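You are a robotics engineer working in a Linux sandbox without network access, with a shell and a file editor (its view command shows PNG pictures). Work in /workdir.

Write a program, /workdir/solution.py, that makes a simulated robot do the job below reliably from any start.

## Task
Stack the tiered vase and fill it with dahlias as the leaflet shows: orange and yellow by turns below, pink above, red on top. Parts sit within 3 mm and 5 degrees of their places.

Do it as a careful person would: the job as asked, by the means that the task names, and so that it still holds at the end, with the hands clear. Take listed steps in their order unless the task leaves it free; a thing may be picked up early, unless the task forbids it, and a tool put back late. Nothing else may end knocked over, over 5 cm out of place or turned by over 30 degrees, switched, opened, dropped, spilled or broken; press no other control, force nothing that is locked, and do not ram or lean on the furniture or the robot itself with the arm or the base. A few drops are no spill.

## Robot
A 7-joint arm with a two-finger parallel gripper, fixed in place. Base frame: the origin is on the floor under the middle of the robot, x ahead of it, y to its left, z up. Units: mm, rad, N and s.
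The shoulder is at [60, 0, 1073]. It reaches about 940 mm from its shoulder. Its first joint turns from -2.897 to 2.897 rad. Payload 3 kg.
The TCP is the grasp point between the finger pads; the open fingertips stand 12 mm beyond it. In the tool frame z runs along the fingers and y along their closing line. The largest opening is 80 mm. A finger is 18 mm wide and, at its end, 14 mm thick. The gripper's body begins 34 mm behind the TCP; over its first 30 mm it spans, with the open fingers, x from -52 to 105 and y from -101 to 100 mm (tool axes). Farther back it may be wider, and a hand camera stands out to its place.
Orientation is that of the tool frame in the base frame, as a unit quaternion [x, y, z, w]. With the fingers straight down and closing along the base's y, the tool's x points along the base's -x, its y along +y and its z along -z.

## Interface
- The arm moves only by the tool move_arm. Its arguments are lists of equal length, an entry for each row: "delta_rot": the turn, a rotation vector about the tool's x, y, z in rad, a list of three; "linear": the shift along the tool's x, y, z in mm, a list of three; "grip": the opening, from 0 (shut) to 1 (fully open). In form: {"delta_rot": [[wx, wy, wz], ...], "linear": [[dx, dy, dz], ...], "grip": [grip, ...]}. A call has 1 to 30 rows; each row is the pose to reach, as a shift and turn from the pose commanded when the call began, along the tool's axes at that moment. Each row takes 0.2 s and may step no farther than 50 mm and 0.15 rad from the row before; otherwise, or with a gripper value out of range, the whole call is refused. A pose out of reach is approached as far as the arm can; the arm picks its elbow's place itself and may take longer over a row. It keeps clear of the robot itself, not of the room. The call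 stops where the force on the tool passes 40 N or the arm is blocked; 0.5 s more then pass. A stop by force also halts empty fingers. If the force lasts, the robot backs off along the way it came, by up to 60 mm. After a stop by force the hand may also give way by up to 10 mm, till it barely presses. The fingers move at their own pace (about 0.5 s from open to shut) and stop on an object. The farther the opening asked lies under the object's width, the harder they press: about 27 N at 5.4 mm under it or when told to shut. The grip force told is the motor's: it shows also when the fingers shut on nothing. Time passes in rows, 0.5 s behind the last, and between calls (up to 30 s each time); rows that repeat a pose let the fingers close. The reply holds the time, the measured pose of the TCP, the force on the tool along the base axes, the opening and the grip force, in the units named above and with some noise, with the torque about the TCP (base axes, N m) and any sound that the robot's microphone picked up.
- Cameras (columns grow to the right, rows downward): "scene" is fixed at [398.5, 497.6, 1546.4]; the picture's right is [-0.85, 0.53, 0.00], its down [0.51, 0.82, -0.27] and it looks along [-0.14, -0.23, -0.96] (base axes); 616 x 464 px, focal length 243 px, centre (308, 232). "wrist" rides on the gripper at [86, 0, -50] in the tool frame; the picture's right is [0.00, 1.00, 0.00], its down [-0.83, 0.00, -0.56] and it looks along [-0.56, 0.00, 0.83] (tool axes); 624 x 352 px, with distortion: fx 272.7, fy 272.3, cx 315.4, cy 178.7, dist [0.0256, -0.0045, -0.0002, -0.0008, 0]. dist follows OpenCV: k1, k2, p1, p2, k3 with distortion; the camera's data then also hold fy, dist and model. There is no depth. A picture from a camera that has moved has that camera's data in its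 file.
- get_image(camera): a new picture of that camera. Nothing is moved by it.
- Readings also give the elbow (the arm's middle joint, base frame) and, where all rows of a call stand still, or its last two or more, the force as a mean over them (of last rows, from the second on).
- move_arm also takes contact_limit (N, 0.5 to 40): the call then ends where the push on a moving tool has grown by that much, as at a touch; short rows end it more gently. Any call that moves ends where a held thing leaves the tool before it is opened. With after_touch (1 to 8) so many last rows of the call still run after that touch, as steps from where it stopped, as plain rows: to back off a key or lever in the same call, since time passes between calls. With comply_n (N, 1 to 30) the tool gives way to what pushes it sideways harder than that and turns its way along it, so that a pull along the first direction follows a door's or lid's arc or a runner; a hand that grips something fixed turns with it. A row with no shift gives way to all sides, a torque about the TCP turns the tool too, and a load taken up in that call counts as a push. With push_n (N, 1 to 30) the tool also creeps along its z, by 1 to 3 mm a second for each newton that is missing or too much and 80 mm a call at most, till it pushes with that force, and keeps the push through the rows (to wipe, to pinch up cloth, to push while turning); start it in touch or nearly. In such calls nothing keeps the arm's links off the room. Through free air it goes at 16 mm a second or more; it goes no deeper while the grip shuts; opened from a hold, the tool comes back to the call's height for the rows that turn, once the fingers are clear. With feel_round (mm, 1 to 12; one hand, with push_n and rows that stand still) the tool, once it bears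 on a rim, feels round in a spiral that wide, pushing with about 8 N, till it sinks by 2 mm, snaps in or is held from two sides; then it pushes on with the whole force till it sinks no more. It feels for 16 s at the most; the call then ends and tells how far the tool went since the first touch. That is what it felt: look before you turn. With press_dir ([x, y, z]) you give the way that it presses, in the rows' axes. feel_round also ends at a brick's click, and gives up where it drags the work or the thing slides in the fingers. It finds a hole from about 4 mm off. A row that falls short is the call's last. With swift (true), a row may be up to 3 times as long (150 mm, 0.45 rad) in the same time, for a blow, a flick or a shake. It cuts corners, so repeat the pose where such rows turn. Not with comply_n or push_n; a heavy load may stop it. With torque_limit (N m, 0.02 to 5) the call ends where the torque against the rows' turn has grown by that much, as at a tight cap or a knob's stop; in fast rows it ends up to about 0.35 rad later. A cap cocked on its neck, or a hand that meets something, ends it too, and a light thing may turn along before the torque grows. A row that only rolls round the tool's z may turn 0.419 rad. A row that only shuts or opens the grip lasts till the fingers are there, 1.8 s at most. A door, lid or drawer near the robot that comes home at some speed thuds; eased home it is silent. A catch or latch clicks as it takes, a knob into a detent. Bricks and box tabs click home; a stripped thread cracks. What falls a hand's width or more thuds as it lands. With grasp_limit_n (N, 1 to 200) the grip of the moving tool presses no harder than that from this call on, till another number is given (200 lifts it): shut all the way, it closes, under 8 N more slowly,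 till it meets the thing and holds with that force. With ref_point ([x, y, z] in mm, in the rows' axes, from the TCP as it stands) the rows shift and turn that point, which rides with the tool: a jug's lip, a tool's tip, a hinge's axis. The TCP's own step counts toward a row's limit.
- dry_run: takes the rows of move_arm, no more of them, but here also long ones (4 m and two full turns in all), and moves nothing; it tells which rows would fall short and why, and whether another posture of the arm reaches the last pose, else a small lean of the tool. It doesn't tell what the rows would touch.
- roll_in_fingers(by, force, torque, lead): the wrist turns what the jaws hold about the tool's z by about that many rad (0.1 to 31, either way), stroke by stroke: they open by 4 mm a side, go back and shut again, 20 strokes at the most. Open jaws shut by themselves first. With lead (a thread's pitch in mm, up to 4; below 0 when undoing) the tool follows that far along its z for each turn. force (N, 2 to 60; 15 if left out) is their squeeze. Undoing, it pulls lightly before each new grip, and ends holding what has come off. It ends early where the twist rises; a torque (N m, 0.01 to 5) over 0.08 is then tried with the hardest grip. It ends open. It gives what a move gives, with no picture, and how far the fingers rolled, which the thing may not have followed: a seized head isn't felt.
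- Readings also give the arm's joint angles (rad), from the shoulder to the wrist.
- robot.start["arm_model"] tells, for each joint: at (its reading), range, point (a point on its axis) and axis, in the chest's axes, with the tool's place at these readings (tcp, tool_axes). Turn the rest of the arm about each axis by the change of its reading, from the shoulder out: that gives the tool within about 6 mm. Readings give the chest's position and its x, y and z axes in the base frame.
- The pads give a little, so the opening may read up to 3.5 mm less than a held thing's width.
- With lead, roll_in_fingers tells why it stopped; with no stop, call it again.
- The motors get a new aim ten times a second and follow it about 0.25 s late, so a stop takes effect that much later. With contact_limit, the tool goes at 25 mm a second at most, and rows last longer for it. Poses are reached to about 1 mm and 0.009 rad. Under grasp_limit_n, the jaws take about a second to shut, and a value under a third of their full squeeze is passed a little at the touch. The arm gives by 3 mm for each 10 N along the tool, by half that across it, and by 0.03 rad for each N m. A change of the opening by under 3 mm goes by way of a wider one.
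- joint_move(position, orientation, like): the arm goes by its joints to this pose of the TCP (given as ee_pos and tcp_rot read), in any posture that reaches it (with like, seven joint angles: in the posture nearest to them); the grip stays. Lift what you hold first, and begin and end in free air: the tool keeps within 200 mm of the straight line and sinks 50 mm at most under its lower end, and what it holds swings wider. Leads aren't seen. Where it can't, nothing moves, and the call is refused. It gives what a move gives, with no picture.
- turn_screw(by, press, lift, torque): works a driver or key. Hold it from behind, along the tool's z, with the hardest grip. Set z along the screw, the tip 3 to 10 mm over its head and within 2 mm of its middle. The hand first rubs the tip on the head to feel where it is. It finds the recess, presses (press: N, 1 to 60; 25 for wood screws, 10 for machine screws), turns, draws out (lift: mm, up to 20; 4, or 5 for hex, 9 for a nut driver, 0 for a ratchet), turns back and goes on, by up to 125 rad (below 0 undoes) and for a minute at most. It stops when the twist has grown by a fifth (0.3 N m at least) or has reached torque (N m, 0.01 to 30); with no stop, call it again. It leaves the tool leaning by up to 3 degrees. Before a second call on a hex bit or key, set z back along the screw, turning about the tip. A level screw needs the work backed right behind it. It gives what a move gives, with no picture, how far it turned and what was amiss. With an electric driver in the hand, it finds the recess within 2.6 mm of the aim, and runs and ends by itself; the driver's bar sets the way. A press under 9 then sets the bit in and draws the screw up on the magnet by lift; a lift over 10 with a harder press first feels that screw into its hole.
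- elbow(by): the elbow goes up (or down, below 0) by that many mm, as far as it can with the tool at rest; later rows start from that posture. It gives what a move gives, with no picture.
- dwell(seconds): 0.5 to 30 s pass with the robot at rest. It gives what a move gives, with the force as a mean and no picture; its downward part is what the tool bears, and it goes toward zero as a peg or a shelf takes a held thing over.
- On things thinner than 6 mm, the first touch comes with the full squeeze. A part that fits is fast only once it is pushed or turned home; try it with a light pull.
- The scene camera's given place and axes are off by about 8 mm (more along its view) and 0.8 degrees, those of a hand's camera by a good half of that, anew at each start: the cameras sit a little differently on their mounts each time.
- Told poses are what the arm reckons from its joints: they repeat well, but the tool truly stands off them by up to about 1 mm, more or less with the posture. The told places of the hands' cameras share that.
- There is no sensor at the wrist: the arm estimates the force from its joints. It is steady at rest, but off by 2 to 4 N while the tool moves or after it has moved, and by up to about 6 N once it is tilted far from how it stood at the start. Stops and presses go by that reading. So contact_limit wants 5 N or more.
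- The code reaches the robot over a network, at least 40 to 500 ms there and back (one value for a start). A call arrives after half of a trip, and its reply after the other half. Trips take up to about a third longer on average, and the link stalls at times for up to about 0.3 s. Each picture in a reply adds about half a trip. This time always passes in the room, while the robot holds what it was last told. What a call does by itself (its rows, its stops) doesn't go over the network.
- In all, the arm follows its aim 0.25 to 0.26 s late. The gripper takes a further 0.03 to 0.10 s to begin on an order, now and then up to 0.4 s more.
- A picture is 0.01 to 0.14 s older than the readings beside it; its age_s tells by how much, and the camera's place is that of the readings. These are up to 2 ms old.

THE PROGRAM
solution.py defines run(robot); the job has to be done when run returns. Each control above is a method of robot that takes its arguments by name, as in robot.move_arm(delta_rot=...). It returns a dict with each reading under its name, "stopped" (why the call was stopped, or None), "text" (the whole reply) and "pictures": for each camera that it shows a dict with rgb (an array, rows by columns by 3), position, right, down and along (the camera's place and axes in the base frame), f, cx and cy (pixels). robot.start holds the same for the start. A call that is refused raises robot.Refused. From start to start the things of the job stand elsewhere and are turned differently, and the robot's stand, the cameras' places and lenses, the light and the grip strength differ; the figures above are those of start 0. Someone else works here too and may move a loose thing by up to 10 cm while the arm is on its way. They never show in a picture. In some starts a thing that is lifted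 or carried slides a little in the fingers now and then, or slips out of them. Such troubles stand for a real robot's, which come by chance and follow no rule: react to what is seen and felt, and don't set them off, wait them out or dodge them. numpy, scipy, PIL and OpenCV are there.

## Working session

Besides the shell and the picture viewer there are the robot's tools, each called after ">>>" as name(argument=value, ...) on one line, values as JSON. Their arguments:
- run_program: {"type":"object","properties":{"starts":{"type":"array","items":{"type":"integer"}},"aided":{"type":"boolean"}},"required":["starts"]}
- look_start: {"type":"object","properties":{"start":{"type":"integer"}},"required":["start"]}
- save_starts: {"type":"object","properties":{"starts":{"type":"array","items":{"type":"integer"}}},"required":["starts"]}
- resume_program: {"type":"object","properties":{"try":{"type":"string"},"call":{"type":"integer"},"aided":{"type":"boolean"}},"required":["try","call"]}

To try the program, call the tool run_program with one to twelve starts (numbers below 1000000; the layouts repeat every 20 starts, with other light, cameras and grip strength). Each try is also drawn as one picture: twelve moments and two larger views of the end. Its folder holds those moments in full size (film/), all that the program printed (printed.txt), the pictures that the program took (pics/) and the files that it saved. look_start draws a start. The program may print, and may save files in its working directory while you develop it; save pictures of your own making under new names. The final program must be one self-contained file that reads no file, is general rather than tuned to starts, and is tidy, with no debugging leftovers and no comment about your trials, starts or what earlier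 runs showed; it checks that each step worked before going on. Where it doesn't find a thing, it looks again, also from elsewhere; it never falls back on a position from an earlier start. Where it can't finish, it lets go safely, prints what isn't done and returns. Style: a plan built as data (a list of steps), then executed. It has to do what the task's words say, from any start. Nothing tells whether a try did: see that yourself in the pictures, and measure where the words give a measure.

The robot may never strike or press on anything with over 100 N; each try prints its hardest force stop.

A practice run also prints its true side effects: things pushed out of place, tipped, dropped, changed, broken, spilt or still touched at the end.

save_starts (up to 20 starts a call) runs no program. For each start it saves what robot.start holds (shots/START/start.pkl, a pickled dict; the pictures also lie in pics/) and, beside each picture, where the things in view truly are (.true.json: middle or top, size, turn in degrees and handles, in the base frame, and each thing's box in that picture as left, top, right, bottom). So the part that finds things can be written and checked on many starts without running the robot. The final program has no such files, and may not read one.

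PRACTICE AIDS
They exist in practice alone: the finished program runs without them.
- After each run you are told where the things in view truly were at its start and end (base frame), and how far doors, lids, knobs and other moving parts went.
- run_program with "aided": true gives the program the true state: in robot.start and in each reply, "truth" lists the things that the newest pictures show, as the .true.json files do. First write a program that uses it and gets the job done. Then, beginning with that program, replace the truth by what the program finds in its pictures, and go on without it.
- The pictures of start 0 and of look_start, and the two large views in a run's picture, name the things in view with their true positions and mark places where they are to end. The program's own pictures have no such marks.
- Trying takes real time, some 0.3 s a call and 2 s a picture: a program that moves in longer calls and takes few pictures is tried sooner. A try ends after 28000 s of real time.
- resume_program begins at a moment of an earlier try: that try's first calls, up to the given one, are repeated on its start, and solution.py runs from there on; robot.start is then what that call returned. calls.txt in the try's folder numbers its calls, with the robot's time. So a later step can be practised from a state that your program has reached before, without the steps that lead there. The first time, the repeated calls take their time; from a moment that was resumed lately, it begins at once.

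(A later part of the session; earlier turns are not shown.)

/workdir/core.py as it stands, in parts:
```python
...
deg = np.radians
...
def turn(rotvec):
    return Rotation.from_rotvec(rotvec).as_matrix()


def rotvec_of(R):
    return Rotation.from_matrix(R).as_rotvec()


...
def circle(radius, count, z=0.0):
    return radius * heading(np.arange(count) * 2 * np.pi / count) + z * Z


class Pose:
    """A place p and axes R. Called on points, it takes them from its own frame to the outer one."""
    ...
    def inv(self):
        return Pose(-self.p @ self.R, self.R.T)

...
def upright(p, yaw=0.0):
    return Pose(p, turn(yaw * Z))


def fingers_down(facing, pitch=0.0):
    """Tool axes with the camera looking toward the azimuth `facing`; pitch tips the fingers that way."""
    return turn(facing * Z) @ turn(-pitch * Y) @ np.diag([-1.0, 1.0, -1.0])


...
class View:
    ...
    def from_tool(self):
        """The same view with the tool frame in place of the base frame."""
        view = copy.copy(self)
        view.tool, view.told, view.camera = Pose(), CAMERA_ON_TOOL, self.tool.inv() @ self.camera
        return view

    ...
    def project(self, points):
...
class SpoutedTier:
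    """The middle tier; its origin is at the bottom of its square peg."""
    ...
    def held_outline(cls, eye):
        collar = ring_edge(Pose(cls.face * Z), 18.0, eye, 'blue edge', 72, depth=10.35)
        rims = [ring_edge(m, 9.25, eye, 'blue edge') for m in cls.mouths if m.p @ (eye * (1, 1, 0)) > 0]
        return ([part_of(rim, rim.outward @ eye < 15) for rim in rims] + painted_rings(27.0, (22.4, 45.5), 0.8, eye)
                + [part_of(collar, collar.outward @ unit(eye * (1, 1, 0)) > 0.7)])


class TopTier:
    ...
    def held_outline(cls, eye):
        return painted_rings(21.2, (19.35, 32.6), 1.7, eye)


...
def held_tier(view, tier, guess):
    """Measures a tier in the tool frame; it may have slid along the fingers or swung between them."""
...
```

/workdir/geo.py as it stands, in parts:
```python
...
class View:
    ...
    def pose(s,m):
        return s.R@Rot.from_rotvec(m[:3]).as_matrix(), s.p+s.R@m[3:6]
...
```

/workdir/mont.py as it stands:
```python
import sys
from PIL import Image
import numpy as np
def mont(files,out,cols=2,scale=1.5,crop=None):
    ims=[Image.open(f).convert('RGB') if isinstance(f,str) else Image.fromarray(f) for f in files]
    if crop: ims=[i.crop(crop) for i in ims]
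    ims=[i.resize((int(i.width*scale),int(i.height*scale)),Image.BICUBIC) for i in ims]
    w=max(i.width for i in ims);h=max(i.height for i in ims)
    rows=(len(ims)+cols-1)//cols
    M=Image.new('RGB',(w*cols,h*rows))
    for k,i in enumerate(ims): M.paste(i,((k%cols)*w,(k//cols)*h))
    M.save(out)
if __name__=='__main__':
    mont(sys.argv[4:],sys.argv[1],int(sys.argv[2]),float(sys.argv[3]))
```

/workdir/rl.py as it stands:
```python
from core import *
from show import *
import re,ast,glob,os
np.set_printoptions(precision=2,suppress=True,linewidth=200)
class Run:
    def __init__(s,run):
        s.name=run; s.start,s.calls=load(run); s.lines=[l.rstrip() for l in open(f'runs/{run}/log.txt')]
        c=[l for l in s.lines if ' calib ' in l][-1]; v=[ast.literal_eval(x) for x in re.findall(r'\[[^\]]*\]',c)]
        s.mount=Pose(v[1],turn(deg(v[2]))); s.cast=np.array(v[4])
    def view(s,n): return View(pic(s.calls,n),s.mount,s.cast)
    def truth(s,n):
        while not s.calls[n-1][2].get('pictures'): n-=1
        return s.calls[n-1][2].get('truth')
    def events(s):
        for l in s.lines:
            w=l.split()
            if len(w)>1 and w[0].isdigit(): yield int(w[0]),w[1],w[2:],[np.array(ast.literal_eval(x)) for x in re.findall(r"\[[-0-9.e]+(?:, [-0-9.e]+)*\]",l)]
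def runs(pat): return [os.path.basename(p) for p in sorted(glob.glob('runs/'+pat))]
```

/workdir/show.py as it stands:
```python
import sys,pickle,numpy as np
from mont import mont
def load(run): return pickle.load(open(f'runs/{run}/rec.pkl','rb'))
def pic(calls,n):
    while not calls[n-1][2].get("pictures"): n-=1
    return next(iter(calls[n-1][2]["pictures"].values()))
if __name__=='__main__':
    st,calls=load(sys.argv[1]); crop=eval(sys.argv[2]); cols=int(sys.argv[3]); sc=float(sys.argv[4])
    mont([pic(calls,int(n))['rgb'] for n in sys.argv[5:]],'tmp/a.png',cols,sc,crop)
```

>>> run_program(starts=[0,1310])

```text
start 0: the program ran to its end; ended at 531 s after 265 calls; force stops 0; side effects: none; picture: runs/015_start0/film.png
truly, at the start (base frame, mm): tiered vase middle [283.0, 561.0, 793.0], turned -9.0 degrees; spouted tier middle [58.0, 517.0, 811.0], turned 5.0 degrees; top tier middle [462.0, 465.0, 798.0], turned 5.0 degrees; orange dahlia middle [531.0, 534.0, 829.0], turned 5.0 degrees; yellow dahlia middle [-139.0, 470.0, 829.0], turned 5.0 degrees; orange dahlia middle [-82.0, 566.0, 829.0], turned 5.0 degrees; yellow dahlia middle [606.0, 454.0, 829.0], turned 5.0 degrees; orange dahlia middle [672.0, 460.0, 829.0], turned 5.0 degrees; yellow dahlia middle [-148.0, 560.0, 829.0], turned 5.0 degrees; pink dahlia middle [-16.0, 572.0, 829.0], turned 5.0 degrees; pink dahlia middle [-72.0, 480.0, 829.0], turned 5.0 degrees; pink dahlia middle [662.0, 546.0, 829.0], turned 5.0 degrees; pink dahlia middle [539.0, 444.0, 829.0], turned 5.0 degrees; red dahlia middle [598.0, 544.0, 829.0], turned 5.0 degrees
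truly, at the end (base frame, mm): tiered vase middle [283.0, 561.0, 793.0], turned -9.0 degrees; spouted tier middle [283.0, 562.0, 842.0], turned -99.0 degrees; top tier middle [282.0, 561.0, 903.0], turned 96.0 degrees; orange dahlia middle [369.0, 547.0, 835.0], turned 128.0 degrees; yellow dahlia middle [197.0, 575.0, 835.0], turned -24.0 degrees; orange dahlia middle [252.0, 643.0, 835.0], turned -74.0 degrees; yellow dahlia middle [338.0, 629.0, 835.0], turned 46.0 degrees; orange dahlia middle [228.0, 493.0, 835.0], turned -17.0 degrees; yellow dahlia middle [314.0, 480.0, 835.0], turned 16.0 degrees; pink dahlia middle [253.0, 602.0, 881.0], turned -69.0 degrees; pink dahlia middle [242.0, 532.0, 881.0], turned -87.0 degrees; pink dahlia middle [312.0, 521.0, 881.0], turned 92.0 degrees; pink dahlia middle [323.0, 591.0, 881.0], turned -32.0 degrees; red dahlia middle [280.0, 561.0, 948.0], turned 5.0 degrees; leaflet middle [277.0, 780.0, 893.0], turned -1.0 degrees; short dahlia rack middle [560.0, 494.0, 781.0], turned 5.0 degrees
The vase is stacked and filled.

start 1310: the program ran to its end; ended at 448 s after 259 calls; force stops 0; side effects: none; picture: runs/015_start1310/film.png
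truly, at the start (base frame, mm): tiered vase middle [285.0, 531.0, 793.0], turned 9.0 degrees; spouted tier middle [66.0, 478.0, 811.0], turned -4.0 degrees; top tier middle [472.0, 471.0, 798.0], turned 3.0 degrees; orange dahlia middle [542.0, 537.0, 829.0], turned 3.0 degrees; yellow dahlia middle [-136.0, 464.0, 829.0], turned -4.0 degrees; orange dahlia middle [-65.0, 549.0, 829.0], turned -4.0 degrees; yellow dahlia middle [615.0, 454.0, 829.0], turned 3.0 degrees; orange dahlia middle [681.0, 459.0, 829.0], turned 3.0 degrees; yellow dahlia middle [-131.0, 553.0, 829.0], turned -4.0 degrees; pink dahlia middle [2.0, 545.0, 829.0], turned -4.0 degrees; pink dahlia middle [-68.0, 463.0, 829.0], turned -4.0 degrees; pink dahlia middle [674.0, 545.0, 829.0], turned 3.0 degrees; pink dahlia middle [547.0, 447.0, 829.0], turned 3.0 degrees; red dahlia middle [610.0, 545.0, 829.0], turned 3.0 degrees
truly, at the end (base frame, mm): tiered vase middle [285.0, 531.0, 793.0], turned 9.0 degrees; spouted tier middle [285.0, 531.0, 842.0], turned -82.0 degrees; top tier middle [285.0, 531.0, 903.0], turned 92.0 degrees; orange dahlia middle [371.0, 543.0, 835.0], turned 144.0 degrees; yellow dahlia middle [198.0, 518.0, 835.0], turned -122.0 degrees; orange dahlia middle [230.0, 599.0, 835.0], turned -55.0 degrees; yellow dahlia middle [317.0, 612.0, 835.0], turned 67.0 degrees; orange dahlia middle [253.0, 449.0, 835.0], turned -1.0 degrees; yellow dahlia middle [339.0, 462.0, 835.0], turned -66.0 degrees; pink dahlia middle [245.0, 561.0, 881.0], turned -50.0 degrees; pink dahlia middle [255.0, 490.0, 881.0], turned -79.0 degrees; pink dahlia middle [325.0, 500.0, 881.0], turned 106.0 degrees; pink dahlia middle [315.0, 571.0, 881.0], turned -15.0 degrees; red dahlia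 middle [284.0, 533.0, 949.0], turned 21.0 degrees; leaflet middle [276.0, 770.0, 893.0], turned -2.0 degrees; short dahlia rack middle [570.0, 496.0, 781.0], turned 3.0 degrees
The vase is stacked and filled.
```

```bash
cd /workdir; cut -c1-210 runs/015_start0/log.txt | head -190
```

```text
  1     travel [1064.0, 1069.0, 1075.0, 1080.0, 1084.0, 1089.0, 1094.0, 1099.0, 1104.0] [251.61, 530.61, 1106.78]
  3 sighting 1.36 [292.0, 567.0, 760.0] 48.00
  3     travel [1107.0, 1107.0, 1107.0, 1107.0, 1107.0, 1107.0, 1105.0, 1102.0, 1100.0, 1098.0, 1095.0, 1093.0, 1091.0] [271.67, 558.47, 943.55]
  5     travel [945.0, 945.0, 945.0, 946.0, 946.0, 946.0, 947.0, 947.0, 947.0, 948.0, 948.0, 948.0] [293.92, 615.78, 947.54]
  7     travel [947.0, 948.0, 948.0, 949.0, 949.0, 950.0, 950.0, 951.0, 951.0] [289.32, 498.95, 950.98]
  9     travel [951.0, 951.0, 951.0, 950.0, 950.0, 949.0, 948.0, 948.0, 947.0, 946.0, 946.0, 945.0] [313.06, 560.46, 943.55]
 11 vasefit 0.87 [-8.15, -5.6, -0.17]
 11     presence spouted tier 0.04 [-1.44, 2.58, -1.92]
 11     presence spouted tier 0.05 [1.61, 2.68, -1.87]
 11     presence spouted tier 0.05 [1.68, 0.72, 0.13]
 11     presence spouted tier 0.04 [1.44, -2.58, -1.92]
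 11     presence spouted tier 0.05 [-1.61, -2.68, -1.87]
 11     presence spouted tier 0.05 [-1.68, -0.72, 0.13]
 11 calib 0.87 [283.85, 561.4, 759.83] -9.04 [1.48, 0.92, -0.73] [0.1, 0.23, -0.17] [1.09, 0.3, 0.19, 0.89, 0.2, 0.29] [0.08, 0.09]
 11     presence spouted tier 0.04 [-1.44, 2.58, -1.92]
 11     presence top tier 0.03 [0.03, 0.35, 2.04]
 11     presence orange dahlia 0.04 [0.16, 1.48, 0.38]
 11     presence yellow dahlia 0.00 [0.0, 0.0, 0.0]
 11     presence orange dahlia 0.01 [0.19, -0.17, 0.14]
 11     presence yellow dahlia 0.00 [0.67, -1.86, 0.62]
 11     presence orange dahlia 0.10 [-0.02, -0.05, -0.54]
 11     presence yellow dahlia 0.00 [0.0, 0.0, 0.0]
 11     presence pink dahlia 0.01 [0.38, -0.4, 0.13]
 11     presence pink dahlia 0.03 [-2.72, 0.75, -1.44]
 11     presence pink dahlia 0.02 [-0.61, 0.36, 0.2]
 11     presence pink dahlia 0.03 [0.57, -0.95, 0.11]
 11     presence red dahlia 0.00 [0.0, 0.0, 0.0]
 11     travel [948.0, 959.0, 969.0, 979.0, 990.0, 1000.0, 1011.0, 1021.0, 1031.0, 1042.0] [563.39, 488.95, 1041.67]
 13     tier spouted tier 0.16 [393.74, 523.75, 767.31]
 13     tier top tier 0.88 [463.0, 465.14, 766.75]
 13     travel [1041.0, 1041.0, 1038.0, 1036.0, 1033.0, 1030.0, 1027.0, 1024.0] [600.49, 404.39, 1021.12]
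 15     tier spouted tier 0.16 [423.35, 464.78, 765.06]
 15     head orange 0.99 1.00 [531.11, 532.48, 866.78] [0.8, 0.57]
 15     head orange 0.92 0.99 [675.14, 460.89, 868.0] [0.79, 0.58]
 15     head yellow 1.00 1.00 [608.89, 454.23, 867.32] [0.39, 1.03]
 15     head yellow 0.46 0.39 [941.59, 777.05, 793.96] [0.29, 0.95]
 15     head pink 1.00 1.00 [539.6, 442.67, 866.28] [0.63, -0.18]
 15     head pink 0.99 0.81 [665.65, 545.94, 864.81] [0.62, -0.18]
 15     head red 0.94 0.75 [601.11, 548.39, 864.68] [0.92, 0.07]
 15     travel [1022.0, 1024.0, 1027.0, 1029.0, 1031.0, 1034.0, 1037.0, 1039.0, 1041.0] [-7.34, 510.41, 1041.83]
 17     tier spouted tier 0.84 [59.24, 517.38, 768.09]
 17     travel [1044.0, 1044.0, 1041.0, 1037.0, 1034.0, 1031.0, 1028.0, 1024.0] [-39.36, 418.38, 1021.12]
 19     head orange 0.91 1.00 [-81.1, 564.8, 868.52] [0.82, 0.62]
 19     head yellow 1.00 0.99 [-138.54, 468.62, 868.09] [0.42, 1.15]
 19     head yellow 0.96 0.99 [-147.97, 557.82, 867.97] [0.42, 1.16]
 19     head pink 0.99 0.99 [-70.11, 481.75, 865.89] [0.66, -0.18]
 19     head pink 0.95 0.99 [-14.3, 572.07, 867.08] [0.66, -0.18]
 19 stock 4 88.75 [286.65, 689.37, 759.83] [('top', [463.0, 465.0, 767.0]), ('ora', [531.0, 532.0, 869.0]), ('ora', [675.0, 461.0, 869.0]), ('yel', [609.0, 454.0, 869.0]), ('pin', [540.0, 443.0, 869.0]), ('pin'
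 19 choice stack the spouted tier 9.24 1
 19 pick spouted tier [59.24, 517.38, 768.09] roll 50.27 stem [-0.0, -0.0, 1.0] axis [0.0, -0.0, -1.0]
 19     travel [1021.0, 1021.0, 1017.0, 1008.0, 1000.0, 992.0, 983.0, 975.0, 966.0, 958.0, 950.0, 941.0, 933.0, 924.0] [59.2, 517.41, 914.0]
 21   seen [58.12, 516.98, 768.32] [-1.12, -0.41, 0.22] 0.81
 24   grip 35.90 [0.62, 0.77, 73.88] [-0.2, -0.1, 0.0]
 26   held 0.74 [2.15, 0.43, 74.23] tip [2.15, 0.43, 74.23] turn [-0.08, 1.24, 0.01] 0
 26 spot 17.43 0
 26     travel [899.0, 899.0, 894.0, 896.0, 905.0, 915.0, 915.0, 901.0, 902.0] [283.65, 561.69, 902.4]
 28   held 0.77 [2.29, 0.43, 74.16] tip [2.29, 0.43, 74.16] turn [-0.03, 1.33, -0.06] 0
 28   vase 0.79 [-0.32, -0.0, 0.18] 0.01
 28   miss [-0.12, -0.64, 15.12]
 30   held 0.77 [2.37, 0.39, 74.2] tip [2.37, 0.39, 74.2] turn [-0.03, 1.41, 0.02] 0
 30   vase 0.81 [-0.02, -0.12, -0.17] 0.00
 30   miss [-0.36, 1.38, 4.24]
 32 STOP stopped in row 8: the force on the tool changed by as much as was asked; the commanded pose now lies on the row's line, as far along as the tool got [283.8, 561.6, 883.4] [0.05, 0.46, 2.02] [-0.0, -0.0
 32   in [-0.51, -0.47, 9.03] [-0.2, -0.6, 0.2] [1.26, 0.412, -0.07, 2.032, 0.042, 0.677, -0.248]
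 34   held 0.72 [0.64, 0.35, 73.65] tip [0.64, 0.35, 73.65] turn [0.01, -0.04, 0.14] 0
 34   vase 0.80 [0.0, 0.07, 0.33] 0.01
 34   miss [1.94, -0.45, 5.79]
 36   held 0.77 [2.27, 0.41, 74.16] tip [2.27, 0.41, 74.16] turn [-0.04, 1.35, 0.03] 0
 36   vase 0.83 [-0.12, -0.06, -0.1] 0.02
 36   miss [-1.36, 0.29, 2.92]
 38 STOP stopped in row 9: the force on the tool changed by as much as was asked; the commanded pose now lies on the row's line, as far along as the tool got [283.0, 561.3, 882.2] [-0.37, -0.17, 0.64] [-0.0, -0
 39   in [0.35, 0.16, 0.03] [0.8, -2.9, -0.2] [1.25, 0.428, -0.059, 2.037, 0.047, 0.651, -0.25]
 42     presence spouted tier 0.84 [0.44, 0.1, -0.38]
 42 choice stack the top tier 0.98 1
 42 pick top tier [463.0, 465.14, 766.75] roll -74.15 stem [-0.0, -0.0, 1.0] axis [0.0, -0.0, -1.0]
 42     travel [940.0, 940.0, 938.0, 936.0, 934.0, 932.0, 931.0, 929.0, 927.0, 925.0, 923.0, 926.0, 926.0, 926.0, 924.0] [463.0, 465.16, 914.0]
 44   seen [463.08, 465.13, 768.66] [0.08, -0.01, 1.92] 0.97
 47   grip 41.70 [-0.03, -0.34, 28.93] [1.2, -1.2, 0.6]
 49   held 0.68 [1.01, 0.02, 29.31] tip [1.01, 0.02, 29.31] turn [-0.0, 1.71, 0.0] 0
 49 spot 14.70 0
 49     travel [853.0, 862.0, 873.0, 885.0, 896.0, 915.0, 926.0, 938.0] [283.04, 561.59, 929.7]
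 51   held 0.70 [-0.0, -0.14, 28.81] tip [-0.0, -0.14, 28.81] turn [-0.02, 0.05, 0.0] 0
 51   vase 0.82 [0.52, -0.16, -0.36] 0.02
 51   tier 0.72 [-0.4, 0.21, -0.22] 0.05
 51   miss [0.9, -0.43, 16.99]
 53   held 0.75 [-0.16, -0.13, 28.8] tip [-0.16, -0.13, 28.8] turn [-0.01, 0.02, -0.0] 0
 53   vase 0.81 [-0.32, 0.12, -0.02] 0.01
 53   tier 0.75 [-0.38, 0.24, -0.26] -0.01
 53   miss [-0.07, 0.1, 4.16]
 56   in [0.01, 0.06, -0.04] [-0.6, -1.0, 1.3] [1.126, 0.386, 0.072, 2.009, -0.042, 0.75, -0.723]
 59     presence top tier 0.78 [0.61, 0.05, -0.82]
 59 choice orange dahlia into lower spout 1 10.38 1
 59 pick orange dahlia [531.11, 532.48, 869.0] roll -43.50 stem [-0.0, -0.0, 1.0] axis [0.0, 0.0, -1.0]
 59     travel [967.0, 977.0, 977.0, 973.0, 954.0, 950.0, 946.0, 942.0, 937.0] [531.11, 532.48, 934.0]
 61   seen [530.75, 531.48, 869.01] [-0.36, -1.01, 0.01] 1.00
 64   grip 38.90 [-0.17, -0.7, 0.19] [-0.4, -0.4, 1.0]
 66   held 0.95 [-0.22, -0.06, 1.42] tip [-5.69, 3.06, 99.22] turn [-1.77, -2.79, -0.0] 1
 66 spot 16.52 0
 66     travel [919.0, 921.0, 923.0, 925.0, 927.0, 929.0, 931.0, 941.0, 942.0] [397.28, 543.36, 933.58]
 68   held 0.81 [-0.25, -0.11, 0.64] tip [0.1, 2.37, 98.61] turn [-1.39, 0.61, -0.0] 1
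 68   vase 0.86 [0.4, -0.02, -0.09] -0.02
 68   miss [-5.42, -0.19, 16.93]
 70   held 0.78 [-0.3, -0.17, 0.6] tip [0.17, 2.45, 98.57] turn [-1.47, 0.68, -0.0] 2
 70   vase 0.82 [-0.34, -0.01, -0.34] -0.01
 70   miss [0.1, -0.44, 4.62]
 74   in [-0.45, -0.55, -0.42] [-0.7, -1.2, 1.3] [0.705, 0.578, 0.305, 1.803, 0.154, 0.895, -2.117]
 77     presence orange dahlia 1.00 [-3.79, 0.64, -3.01]
 77 choice yellow dahlia into lower spout 2 4.36 1
 77 pick yellow dahlia [608.89, 454.23, 869.0] roll -34.61 stem [0.14, -0.0, 0.99] axis [0.09, 0.11, -0.99]
 77     travel [937.0, 937.0, 936.0, 936.0, 936.0, 935.0, 935.0, 935.0, 934.0] [608.89, 454.23, 934.0]
 79   seen [607.91, 453.64, 868.99] [-0.98, -0.59, -0.01] 1.00
 82   grip 38.90 [0.05, 0.32, -0.19] [-1.3, -1.6, 1.6]
 84   held 0.93 [0.01, 0.09, 0.05] tip [17.11, 2.38, 96.52] turn [-1.55, 2.0, -0.0] 1
 84 spot 13.83 0
 84     travel [959.0, 982.0, 982.0, 964.0, 940.0, 924.0, 925.0, 927.0, 928.0, 930.0, 931.0, 940.0] [355.61, 650.64, 931.75]
 86   held 0.91 [-0.01, 0.12, -0.42] tip [17.6, 2.46, 95.96] turn [-1.58, 2.3, -0.0] 2
 86   vase 0.86 [0.24, -0.02, 0.07] 0.10
 86   miss [-1.77, 0.63, 17.31]
 88   held 0.90 [-0.03, 0.15, -0.36] tip [17.64, 2.52, 96.0] turn [-1.6, 2.34, 0.0] 3
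 88   vase 0.90 [-0.01, -0.11, 0.1] 0.03
 88   miss [0.35, -0.09, 3.49]
 92   in [-0.12, -0.47, -0.62] [-1.6, -0.5, 2.2] [1.107, 0.749, 0.019, 1.452, 0.127, 1.061, -0.517]
 95     presence yellow dahlia 0.95 [1.81, -2.65, -0.5]
 95 choice orange dahlia into lower spout 3 7.45 1
 95 pick orange dahlia [-81.1, 564.8, 869.0] roll 0.97 stem [-0.0, -0.0, 1.0] axis [0.0, 0.0, -1.0]
 95     travel [936.0, 942.0, 935.0, 935.0, 935.0, 935.0, 935.0, 935.0, 934.0, 934.0, 934.0] [-81.1, 564.8, 934.0]
 97   seen [-80.95, 564.28, 868.96] [0.15, -0.52, -0.04] 1.00
100   grip 39.90 [0.38, 0.15, -0.36] [0.4, -1.4, 2.0]
102   held 1.00 [0.26, 0.14, 0.36] tip [-3.24, -3.49, 98.23] turn [2.06, -2.27, 0.0] 1
102 spot 14.61 0
102     travel [969.0, 999.0, 1000.0, 978.0, 942.0, 927.0, 929.0, 931.0] [242.22, 668.41, 932.04]
104   held 0.97 [0.19, 0.14, 0.13] tip [-2.97, -3.45, 98.02] turn [2.05, -2.07, 0.0] 2
104   vase 0.89 [-0.15, 0.27, 0.19] -0.20
104   miss [-0.88, -0.1, 15.6]
106   held 0.98 [0.11, 0.14, 0.16] tip [-2.85, -3.47, 98.05] turn [2.05, -1.95, -0.0] 3
106   vase 0.93 [-0.18, -0.09, 0.13] -0.05
106   miss [0.03, -0.13, 4.09]
110   in [0.06, -0.06, -0.0] [1.0, -0.8, 2.0] [1.367, 0.782, -0.063, 1.374, -0.089, 1.253, 0.124]
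113     presence orange dahlia 1.00 [1.97, 2.73, 0.1]
113 choice yellow dahlia into lower spout 4 8.05 1
113 pick yellow dahlia [-138.54, 468.62, 869.0] roll -7.96 stem [-0.0, -0.0, 1.0] axis [0.0, 0.0, -1.0]
113     travel [937.0, 937.0, 937.0, 936.0, 936.0, 936.0, 935.0, 935.0, 935.0, 934.0] [-138.54, 468.62, 934.0]
115   seen [-137.48, 468.36, 868.99] [1.05, -0.26, -0.01] 1.00
118   grip 39.80 [-0.66, -0.38, 0.81] [-0.3, 0.1, 0.8]
120   held 0.88 [-0.88, -0.0, 0.97] tip [-4.81, -3.18, 98.84] turn [2.08, -2.36, 0.0] 1
120 spot 15.62 0
120     travel [969.0, 991.0, 1001.0, 1001.0, 982.0, 958.0, 934.0, 928.0, 929.0, 930.0, 932.0, 941.0] [169.85, 578.23, 933.0]
122   held 0.95 [-1.05, 0.1, 0.98] tip [-4.9, -2.98, 98.86] turn [2.02, -2.31, -0.0] 2
122   vase 0.86 [0.28, 0.37, 0.11] 0.01
122   miss [1.42, 0.85, 14.56]
124   held 0.95 [-1.17, 0.12, 1.09] tip [-4.86, -3.0, 98.98] turn [2.04, -2.22, 0.0] 3
124   vase 0.84 [-0.02, -0.42, -0.03] -0.04
124   miss [0.54, 0.55, 3.91]
128   in [-0.03, -0.0, -0.36] [-0.3, -1.6, 1.2] [1.37, 0.424, 0.044, 2.023, -0.456, 0.792, -0.361]
131     presence yellow dahlia 1.00 [1.75, 3.64, 0.64]
131 choice orange dahlia into lower spout 5 6.83 1
131 pick orange dahlia [675.14, 460.89, 869.0] roll 8.16 stem [-0.0, -0.0, 1.0] axis [0.0, 0.0, -1.0]
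131     travel [938.0, 945.0, 977.0, 984.0, 956.0, 943.0, 935.0, 935.0, 934.0] [675.14, 460.89, 934.0]
133   seen [673.77, 462.33, 868.91] [-1.37, 1.44, -0.09] 1.00
136   grip 39.90 [0.07, -0.07, 0.79] [-0.5, -1.3, 0.6]
138   held 0.92 [-0.04, 0.09, 0.34] tip [4.27, 4.09, 98.16] turn [-2.26, 2.44, 0.0] 1
138 spot 17.20 0
138     travel [918.0, 919.0, 921.0, 923.0, 925.0, 927.0, 937.0, 931.0] [211.1, 471.43, 932.12]
140   held 0.85 [-0.09, 0.0, 0.42] tip [3.9, 3.93, 98.26] turn [-2.21, 2.25, -0.0] 1
140   vase 0.86 [0.17, 0.44, 0.19] 0.15
140   miss [0.49, -0.07, 15.76]
142   held 0.90 [-0.33, 0.11, 0.63] tip [3.98, 3.8, 98.47] turn [-2.08, 2.44, 0.0] 2
142   vase 0.85 [-0.17, -0.02, 0.17] 0.04
142   miss [-0.29, -0.32, 4.03]
146   in [-0.23, 0.86, 0.17] [-0.5, -1.0, -0.5] [1.248, 0.195, -0.072, 2.505, -0.766, 0.15, 0.686]
149     presence orange dahlia 1.00 [-4.24, 1.33, -2.5]
149 choice yellow dahlia into lower spout 6 5.59 1
149 pick yellow dahlia [-147.97, 557.82, 869.0] roll -55.45 stem [-0.0, -0.0, 1.0] axis [0.0, 0.0, -1.0]
149     travel [937.0, 937.0, 937.0, 936.0, 936.0, 935.0, 935.0, 935.0, 934.0] [-147.97, 557.82, 934.0]
151   seen [-147.75, 557.12, 869.0] [0.21, -0.71, -0.0] 1.00
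154   grip 39.90 [0.07, 0.07, 0.4] [0.8, -0.4, -0.1]
156   held 0.97 [-0.13, 0.04, 0.43] tip [-6.44, -0.33, 98.23] turn [0.27, -3.45, 0.0] 1
156 spot 16.14 0
156     travel [917.0, 966.0, 1001.0, 981.0, 932.0, 946.0, 993.0, 1002.0, 960.0] [324.84, 454.12, 932.93]
158   held 0.85 [-0.26, 0.05, 0.05] tip [-6.22, -0.24, 97.87] turn [0.23, -3.24, -0.0] 2
158   vase 0.79 [-0.17, -0.24, 0.06] -0.17
158   miss [-0.27, -0.16, 16.59]
160   held 0.81 [-0.38, 0.13, -0.02] tip [-5.99, -0.08, 97.82] turn [0.19, -3.03, -0.0] 3
160   vase 0.79 [-0.01, -0.06, -0.16] 0.03
160   miss [1.0, -0.3, 3.72]
164   in [-0.47, 0.35, -0.62] [-0.5, -0.8, 1.9] [0.951, 0.251, 0.112, 2.365, 0.396, 0.398, -1.237]
167     presence yellow dahlia 0.95 [-3.97, -0.31, -3.18]
167 choice pink dahlia into upper spout 1 8.98 1
167 pick pink dahlia [539.6, 442.67, 869.0] roll 2.29 stem [-0.0, -0.0, 1.0] axis [0.0, 0.0, -1.0]
167     travel [936.0, 936.0, 936.0, 935.0, 935.0, 935.0, 934.0, 934.0] [539.6, 442.67, 934.0]
```

```bash
cd /workdir; cut -c1-200 runs/015_start0/log.txt | tail -n +191 | grep -v travel | head -90; cat t25.py
```

```text
169   seen [539.74, 441.69, 868.88] [0.15, -0.98, -0.12] 1.00
172   grip 39.80 [0.21, -0.14, -0.28] [-0.9, -1.4, 0.4]
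174   held 0.93 [0.22, 0.17, -0.63] tip [-4.62, 1.28, 97.24] turn [-0.49, -2.83, -0.0] 1
174 spot 14.23 0
176   held 0.91 [0.26, 0.13, -0.59] tip [-4.59, 1.21, 97.29] turn [-0.47, -2.84, -0.0] 2
176   vase 0.90 [0.35, 0.03, -0.02] 0.08
176   tier 0.73 [-0.4, 0.38, -0.02] -0.08
176   miss [-0.42, -0.36, 15.94]
178   held 0.90 [0.23, 0.03, -0.45] tip [-4.58, 1.12, 97.43] turn [-0.48, -2.81, 0.0] 3
178   vase 0.92 [-0.21, -0.15, -0.13] 0.01
178   tier 0.72 [-0.4, 0.32, -0.11] 0.01
178   miss [-0.97, -0.36, 4.47]
182   in [0.44, -0.38, -0.01] [0.9, -0.9, 3.7] [1.227, 0.634, -0.138, 1.51, 0.19, 1.272, 0.042]
185     presence pink dahlia 1.00 [4.88, -1.83, 1.3]
185 choice pink dahlia into upper spout 2 9.59 1
185 pick pink dahlia [-14.3, 572.07, 869.0] roll 57.60 stem [-0.0, -0.0, 1.0] axis [0.0, 0.0, -1.0]
187   seen [-14.09, 570.95, 868.86] [0.21, -1.13, -0.14] 0.95
190   grip 39.00 [0.3, -0.48, -0.07] [-1.0, -1.5, 2.5]
192   held 0.79 [0.38, 0.33, 14.86] tip [0.45, -2.34, 112.83] turn [0.91, -0.19, 0.0] 1
192 spot 16.20 0
194   held 0.91 [0.17, 0.26, 15.5] tip [-0.1, -1.6, 113.48] turn [0.43, -0.39, 0.0] 2
194   vase 0.96 [0.14, 0.09, -0.03] 0.03
194   tier 0.74 [-0.21, 0.25, 0.14] -0.06
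194   miss [0.04, 1.05, 14.61]
196   held 0.91 [0.09, 0.14, 15.85] tip [-0.26, -1.5, 113.83] turn [0.3, -0.44, 0.0] 3
196   vase 0.93 [0.07, 0.21, -0.02] -0.01
196   tier 0.69 [-0.19, 0.2, 0.07] -0.16
196   miss [0.45, 0.52, 3.66]
200   in [-0.95, -0.07, 0.56] [-0.9, -0.1, 3.5] [1.326, 0.513, -0.01, 1.672, -0.199, 1.141, -0.78]
203     presence pink dahlia 0.97 [4.69, 0.03, 1.19]
203 choice pink dahlia into upper spout 3 7.86 1
203 pick pink dahlia [-70.11, 481.75, 869.0] roll -0.11 stem [-0.0, -0.0, 1.0] axis [0.0, 0.0, -1.0]
205   seen [-69.24, 481.01, 868.84] [0.86, -0.74, -0.16] 0.97
208   grip 39.90 [-0.13, 0.06, -0.44] [1.0, 0.0, 2.3]
210   held 0.97 [-0.32, 0.07, -0.83] tip [-3.55, 3.81, 97.05] turn [-2.27, -1.75, 0.0] 1
210 spot 13.97 0
212   held 0.94 [-0.44, 0.08, -0.72] tip [-3.57, 3.79, 97.16] turn [-2.25, -1.69, 0.0] 2
212   vase 0.82 [-0.02, 0.16, 0.23] -0.05
212   tier 0.70 [-0.13, 0.38, -0.15] -0.27
212   miss [-0.61, -1.34, 16.5]
214   held 0.93 [-0.58, 0.13, -0.57] tip [-3.62, 3.78, 97.31] turn [-2.21, -1.64, -0.0] 3
214   vase 0.83 [-0.15, -0.48, 0.07] -0.01
214   tier 0.64 [-0.4, 0.24, -0.14] -0.22
214   miss [0.28, 0.09, 3.56]
218   in [-0.32, -0.36, 0.1] [-0.1, -2.0, 1.9] [1.4, 0.195, -0.134, 2.293, -0.302, 0.522, 0.552]
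221     presence pink dahlia 0.97 [-5.63, 2.61, -1.43]
221 choice pink dahlia into upper spout 4 -7.74 1
221 pick pink dahlia [665.65, 545.94, 869.0] roll -47.03 stem [0.28, -0.0, 0.96] axis [0.21, 0.18, -0.96]
223   seen [662.94, 543.4, 868.87] [-2.71, -2.55, -0.13] 1.00
226   grip 39.90 [0.16, 0.11, 0.61] [0.0, -1.0, 2.2]
228   held 0.95 [-0.04, 0.03, 0.78] tip [24.99, 5.26, 95.39] turn [-2.87, -1.37, 0.0] 1
228 spot 15.06 0
230   held 0.87 [-0.21, 0.01, 0.75] tip [24.79, 5.23, 95.37] turn [-2.87, -1.4, -0.0] 2
230   vase 0.73 [-0.11, 0.28, -0.34] 0.03
230   tier 0.66 [-0.21, -0.0, -0.1] -0.15
230   miss [0.43, 0.26, 17.84]
232   held 0.85 [-0.37, 0.02, 0.86] tip [24.84, 5.25, 95.41] turn [-2.87, -1.26, 0.0] 3
232   vase 0.62 [0.07, 0.09, -0.13] -0.01
232   tier 0.61 [0.02, -0.03, -0.21] -0.10
232   miss [-0.06, 0.37, 4.51]
236 STOP stopped in row 6: the force on the tool changed by as much as was asked; the commanded pose now lies on the row's line, as far along as the tool got [316.7, 515.6, 921.8] [0.69, 0.32, 0.85] [
236   in [-0.11, -0.46, 0.51] [-2.8, -0.5, 1.9] [0.66, 0.251, 0.408, 2.255, 0.733, 0.499, -1.773]
239     presence pink dahlia 1.00 [-5.07, -0.34, -2.48]
239 choice red dahlia on top 10.80 1
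239 pick red dahlia [601.11, 548.39, 869.0] roll -0.38 stem [-0.0, -0.0, 1.0] axis [0.0, 0.0, -1.0]
241   seen [600.53, 546.86, 868.84] [-0.57, -1.52, -0.16] 0.97
244   grip 39.90 [-0.96, -0.23, -0.14] [-0.3, -2.2, 2.7]
246   held 0.97 [-1.14, 0.12, 0.8] tip [3.72, 3.56, 98.62] turn [-2.01, 3.16, -0.0] 1
246 spot 17.44 0
248   held 0.97 [-1.12, -0.02, 0.61] tip [3.11, 2.84, 98.48] turn [-1.67, 2.8, -0.0] 1
248   vase 0.82 [0.1, -0.78, 0.17] -0.07
248   tier 0.88 [-0.32, 0.77, 0.07] -0.02
248   miss [-0.11, -0.71, 16.51]
250   held 0.93 [-1.23, 0.04, 0.66] tip [3.2, 2.88, 98.52] turn [-1.66, 2.91, -0.0] 2
250   vase 0.77 [0.26, -0.08, 0.1] 0.12
250   tier 0.90 [-0.45, 0.73, 0.07] -0.02
250   miss [0.45, -0.21, 3.42]
254   in [0.11, -0.53, -0.39] [0.1, -0.8, 1.2] [1.105, 0.225, 0.098, 2.009, -0.065, 0.857, -0.171]
257     presence red dahlia 1.00 [-2.13, 4.17, -1.38]
265 vasefit 0.82 [-0.16, 0.6, 0.25]
265     presence spouted tier 0.64 [-0.44, 0.47, -0.12]
265     presence pink dahlia 0.80 [7.44, 0.81, -1.78]
265     presence orange dahlia 0.98 [5.76, 0.15, -2.88]
265     presence pink dahlia 0.99 [6.63, 0.18, -1.34]
265     presence red dahlia 0.78 [-4.93, -1.93, -2.48]
265     presence orange dahlia 0.57 [1.55, 0.89, 0.25]
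265     presence yellow dahlia 0.88 [5.28, -0.4, -2.2]
265     presence yellow dahlia 0.61 [1.48, -1.51, -0.26]
265     presence pink dahlia 0.82 [7.55, 0.17, -1.29]
265     presence orange dahlia 0.85 [5.75, 0.52, -1.85]
from rl import *
import core,time
from collections import defaultdict
D=pickle.load(open('tmp/held.pkl','rb')); rng=np.random.default_rng(1)
for sp in (0,):
  core.SP=sp; print(sp)
  for kind in (SpoutedTier,TopTier):
    for sl in (0,0.3,0.6,1):
        out=[]
        for k,name,v,P in D:
            if k!=kind.name: continue
            G=Pose(rng.uniform(-1,1,3)*(1,0,5)*sl,turn(deg(rng.uniform(-1,1,3)*(0,3,0)*sl)))@P
            v.tool=Pose()
            f=held_tier(v,kind,G); out.append((f.quality,*(f.pose.p-P.p),np.degrees(rotvec_of(f.pose.R@P.R.T))[1]))
        out=np.array(out); print('  ',kind.name,sl,'qmin',out[:,0].min().round(2),'mean',out.mean(0),'sd',out.std(0),'max',np.abs(out).max(0))
```

```bash
cd /workdir; cut -c1-170 runs/015_start1310/log.txt | grep -E "sighting|calib|choice|STOP|TROUBLE|  in |elbow|spot|presence" | grep -v "^ 11" | head -90; grep -E "held" runs/015_start1310/log.txt | head -8; cat rl.py
```

```text
  3 sighting 1.55 [288.0, 532.0, 760.0] 8.00
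 19 choice stack the spouted tier 9.43 1
 26 spot 17.76 0
 33   in [-0.14, -0.26, -0.19] [-1.8, -1.2, 0.0] [1.223, 0.374, -0.056, 2.117, 0.044, 0.658, -0.586]
 36     presence spouted tier 0.85 [-0.13, 0.0, -0.0]
 36 choice stack the top tier 0.87 1
 43 spot 14.50 0
 50   in [0.36, -0.34, -0.15] [-1.5, -0.1, -1.0] [1.173, 0.318, -0.003, 2.119, 0.0, 0.705, -0.728]
 53     presence top tier 0.76 [0.55, 0.09, -0.12]
 53 choice orange dahlia into lower spout 1 10.21 1
 60 spot 16.13 0
 68   in [0.3, 0.21, -0.13] [0.6, -1.2, 1.7] [0.738, 0.592, 0.281, 1.765, 0.084, 0.956, -2.347]
 71     presence orange dahlia 1.00 [-4.48, 0.31, -2.64]
 71 choice yellow dahlia into lower spout 2 6.97 1
 78 spot 17.70 0
 86   in [-0.52, 0.09, -0.39] [0.5, 0.7, -0.6] [1.185, 0.747, -0.016, 1.398, 0.014, 1.251, -0.733]
 89     presence yellow dahlia 1.00 [1.7, -2.94, -0.43]
 89 choice orange dahlia into lower spout 3 8.24 1
 96 spot 14.93 0
104   in [0.6, -0.12, -0.7] [-2.3, -0.8, -0.1] [1.417, 0.6, -0.073, 1.7, -0.182, 1.073, -0.084]
107     presence orange dahlia 1.00 [2.17, 3.07, -0.06]
107 choice yellow dahlia into lower spout 4 8.04 1
114 spot 15.73 0
122   in [-0.52, 0.23, -0.48] [0.1, -1.8, 0.3] [1.459, 0.248, -0.117, 2.36, -0.457, 0.443, 1.417]
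125     presence yellow dahlia 1.00 [-4.28, 1.23, -2.4]
125 choice orange dahlia into lower spout 5 7.08 1
132 spot 17.40 0
140   in [0.45, -0.14, 0.05] [-0.9, -0.9, -1.0] [0.963, 0.141, 0.099, 2.644, -0.574, 0.016, 0.087]
143     presence orange dahlia 1.00 [-4.06, 1.56, -2.55]
143 choice yellow dahlia into lower spout 6 5.42 1
150 spot 16.16 0
158   in [0.38, -0.36, 0.13] [-0.2, -0.9, 0.0] [0.67, 0.286, 0.291, 2.292, 0.449, 0.564, -1.161]
161     presence yellow dahlia 1.00 [-3.73, -2.21, -2.32]
161 choice pink dahlia into upper spout 1 9.21 1
168 spot 14.55 0
176   in [-0.47, 0.25, 1.05] [0.3, 0.8, 4.3] [1.07, 0.581, 0.086, 1.587, -0.014, 1.269, -0.133]
179     presence pink dahlia 1.00 [4.91, -2.02, 1.04]
179 choice pink dahlia into upper spout 2 9.82 1
186 spot 14.95 0
194   in [0.4, 0.52, -0.07] [-1.7, 0.2, 0.6] [1.114, 0.396, 0.218, 1.918, -0.347, 1.016, -0.976]
197     presence pink dahlia 1.00 [5.25, -1.01, 1.01]
197 choice pink dahlia into upper spout 3 8.06 1
204 spot 14.56 0
212   in [-0.62, 0.52, 0.06] [-2.5, -0.3, 0.2] [0.946, 0.096, 0.246, 2.452, -0.267, 0.41, 0.138]
215     presence pink dahlia 1.00 [-5.92, 1.99, -1.07]
215 choice pink dahlia into upper spout 4 -8.18 1
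222 spot 14.57 0
230   in [-0.99, -0.84, 1.12] [-0.9, -2.2, 3.0] [0.349, 0.316, 0.639, 2.192, 0.49, 0.693, -1.92]
233     presence pink dahlia 1.00 [-5.67, 0.25, -1.17]
233 choice red dahlia on top 9.10 1
240 spot 17.77 0
248   in [0.2, 0.03, 0.33] [-1.0, -0.7, 3.2] [0.885, 0.161, 0.293, 2.108, -0.077, 0.836, -0.496]
251     presence red dahlia 1.00 [2.3, 0.51, -1.02]
259     presence spouted tier 0.62 [0.19, 0.16, -0.18]
259     presence pink dahlia 0.96 [6.7, 0.39, -0.86]
259     presence yellow dahlia 0.97 [5.09, -0.11, -2.19]
259     presence orange dahlia 0.95 [5.33, -0.0, -2.0]
259     presence pink dahlia 0.93 [7.36, -0.23, -0.37]
259     presence orange dahlia 0.79 [3.33, 0.81, -1.07]
259     presence red dahlia 0.90 [0.22, 3.25, -0.73]
259     presence yellow dahlia 0.69 [1.68, -0.56, -0.35]
259     presence pink dahlia 0.81 [7.47, -0.0, -1.77]
259     presence pink dahlia 0.77 [6.6, -0.82, -0.66]
259     presence orange dahlia 0.89 [5.06, -0.07, -1.97]
259     presence yellow dahlia 0.95 [5.65, -0.05, -2.49]
259     presence spouted tier 0.17 [-0.29, -0.29, 0.05]
259     presence pink dahlia 0.02 [0.07, -0.5, 0.53]
259     presence yellow dahlia 0.02 [0.4, -0.06, 0.29]
259     presence orange dahlia 0.44 [5.1, -0.52, -1.72]
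259     presence pink dahlia 0.03 [-1.36, -0.22, -0.47]
259     presence orange dahlia 0.31 [5.29, -0.04, -0.73]
259     presence red dahlia 0.94 [2.94, 1.45, -0.76]
259     presence yellow dahlia 0.03 [0.18, 0.55, 0.2]
259     presence pink dahlia 0.03 [0.38, 0.96, 0.49]
259     presence pink dahlia 0.06 [0.17, 1.29, -1.13]
259     presence orange dahlia 0.11 [0.78, -1.01, -0.88]
259     presence yellow dahlia 0.01 [0.16, -0.21, 0.16]
259     presence spouted tier 0.15 [0.74, -1.5, -1.1]
259     presence pink dahlia 0.02 [-0.14, -0.41, 0.37]
259     presence yellow dahlia 0.57 [1.14, -0.3, 0.16]
259     presence orange dahlia 0.79 [4.94, -0.15, -1.47]
259     presence pink dahlia 0.01 [0.16, -0.25, 0.56]
259     presence orange dahlia 0.90 [5.22, -0.07, -2.02]
259     presence red dahlia 0.91 [2.72, -1.78, -0.68]
259     presence yellow dahlia 0.87 [5.6, -0.28, -2.42]
259     presence pink dahlia 0.05 [-1.34, -0.98, -0.6]
259     presence pink dahlia 0.04 [-1.38, -1.12, -1.07]
259     presence orange dahlia 0.56 [4.08, 0.34, -1.54]
259     presence yellow dahlia 0.90 [5.09, -0.1, -2.13]
259     presence spouted tier 0.62 [-0.19, -0.16, -0.18]
 26   held 0.85 [-0.08, -0.51, 73.79] tip [-0.08, -0.51, 73.79] turn [0.1, 0.02, -0.55] 0
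 28   held 0.84 [0.05, -0.34, 73.92] tip [0.05, -0.34, 73.92] turn [-0.06, 0.07, 0.03] 0
 30   held 0.82 [-0.1, -0.33, 73.95] tip [-0.1, -0.33, 73.95] turn [-0.06, 0.02, -0.06] 0
 43   held 0.97 [-0.11, -0.12, 27.58] tip [-0.11, -0.12, 27.58] turn [-0.03, 0.07, -0.02] 0
 45   held 1.00 [-0.11, -0.12, 27.59] tip [-0.11, -0.12, 27.59] turn [-0.03, 0.07, -0.02] 0
 47   held 0.97 [-0.1, -0.14, 27.58] tip [-0.1, -0.14, 27.58] turn [-0.03, 0.07, -0.02] 0
 60   held 0.98 [0.37, -0.08, -0.68] tip [-3.11, 3.74, 97.18] turn [-2.3, -2.44, 0.0] 1
 62   held 0.96 [0.15, -0.11, -0.76] tip [-3.67, 3.66, 97.1] turn [-2.27, -2.64, 0.0] 2
from core import *
from show import *
import re,ast,glob,os
np.set_printoptions(precision=2,suppress=True,linewidth=200)
class Run:
    def __init__(s,run):
        s.name=run; s.start,s.calls=load(run); s.lines=[l.rstrip() for l in open(f'runs/{run}/log.txt')]
        c=[l for l in s.lines if ' calib ' in l][-1]; v=[ast.literal_eval(x) for x in re.findall(r'\[[^\]]*\]',c)]
        s.mount=Pose(v[1],turn(deg(v[2]))); s.cast=np.array(v[4])
    def view(s,n): return View(pic(s.calls,n),s.mount,s.cast)
    def truth(s,n):
        while not s.calls[n-1][2].get('pictures'): n-=1
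        return s.calls[n-1][2].get('truth')
    def events(s):
        for l in s.lines:
            w=l.split()
            if len(w)>1 and w[0].isdigit(): yield int(w[0]),w[1],w[2:],[np.array(ast.literal_eval(x)) for x in re.findall(r"\[[-0-9.e]+(?:, [-0-9.e]+)*\]",l)]
def runs(pat): return [os.path.basename(p) for p in sorted(glob.glob('runs/'+pat))]
```

```bash
cd /workdir; cat show.py | head -40; cat > t26.py <<'E'
from rl import *
r=Run('015_start0')
ims=[]
for n in (26,30,34,36):
    v=r.view(n); vt=v.from_tool()
    guess=Pose((0.62,0,73.88), fingers_down(0.0).T)
    # orientation from logged pick
    row=[]
    pivot=guess.inv().p
    best=None
    for yaw in deg(np.arange(-3,3.1,1)):
        g=guess@upright(0*Z,yaw)
        f=held_tier(v,SpoutedTier,g)
        if best is None or f.quality>best.quality: best=f
    print(n,best.quality,best.pose.p,np.degrees(rotvec_of(best.pose.R@guess.R.T)))
    for P in (guess,Pose((2.25,0.4,74.2),turn(deg(1.33)*Y)@guess.R)):
        im=cv2.resize(pic(r.calls,n)['rgb'],None,fx=4,fy=4,interpolation=cv2.INTER_CUBIC)
        for e in SpoutedTier.held_outline(P.inv()(vt.camera.p)):
            for p in vt.project(P(e.points)): cv2.circle(im,tuple(np.rint((p+.5)*4-.5).astype(int).tolist()),1,(255,0,0),-1)
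        row.append(im[4*150:4*330,4*215:4*415])
    ims.append(np.hstack(row))
cv2.imwrite('tmp/a.png',np.vstack(ims[1:3])[...,::-1])
E
python t26.py
```

```text
import sys,pickle,numpy as np
from mont import mont
def load(run): return pickle.load(open(f'runs/{run}/rec.pkl','rb'))
def pic(calls,n):
    while not calls[n-1][2].get("pictures"): n-=1
    return next(iter(calls[n-1][2]["pictures"].values()))
if __name__=='__main__':
    st,calls=load(sys.argv[1]); crop=eval(sys.argv[2]); cols=int(sys.argv[3]); sc=float(sys.argv[4])
    mont([pic(calls,int(n))['rgb'] for n in sys.argv[5:]],'tmp/a.png',cols,sc,crop)
26 0.7674418604651163 [ 2.13  0.01 74.2 ] [0.05 1.36 0.16]
30 0.7441860465116279 [ 0.36  0.13 73.62] [-0.03 -0.09  0.08]
34 0.7558139534883721 [ 0.32  0.16 73.55] [-0.05 -0.14  0.04]
36 0.7558139534883721 [ 0.37  0.17 73.55] [-0.05 -0.11  0.01]
```

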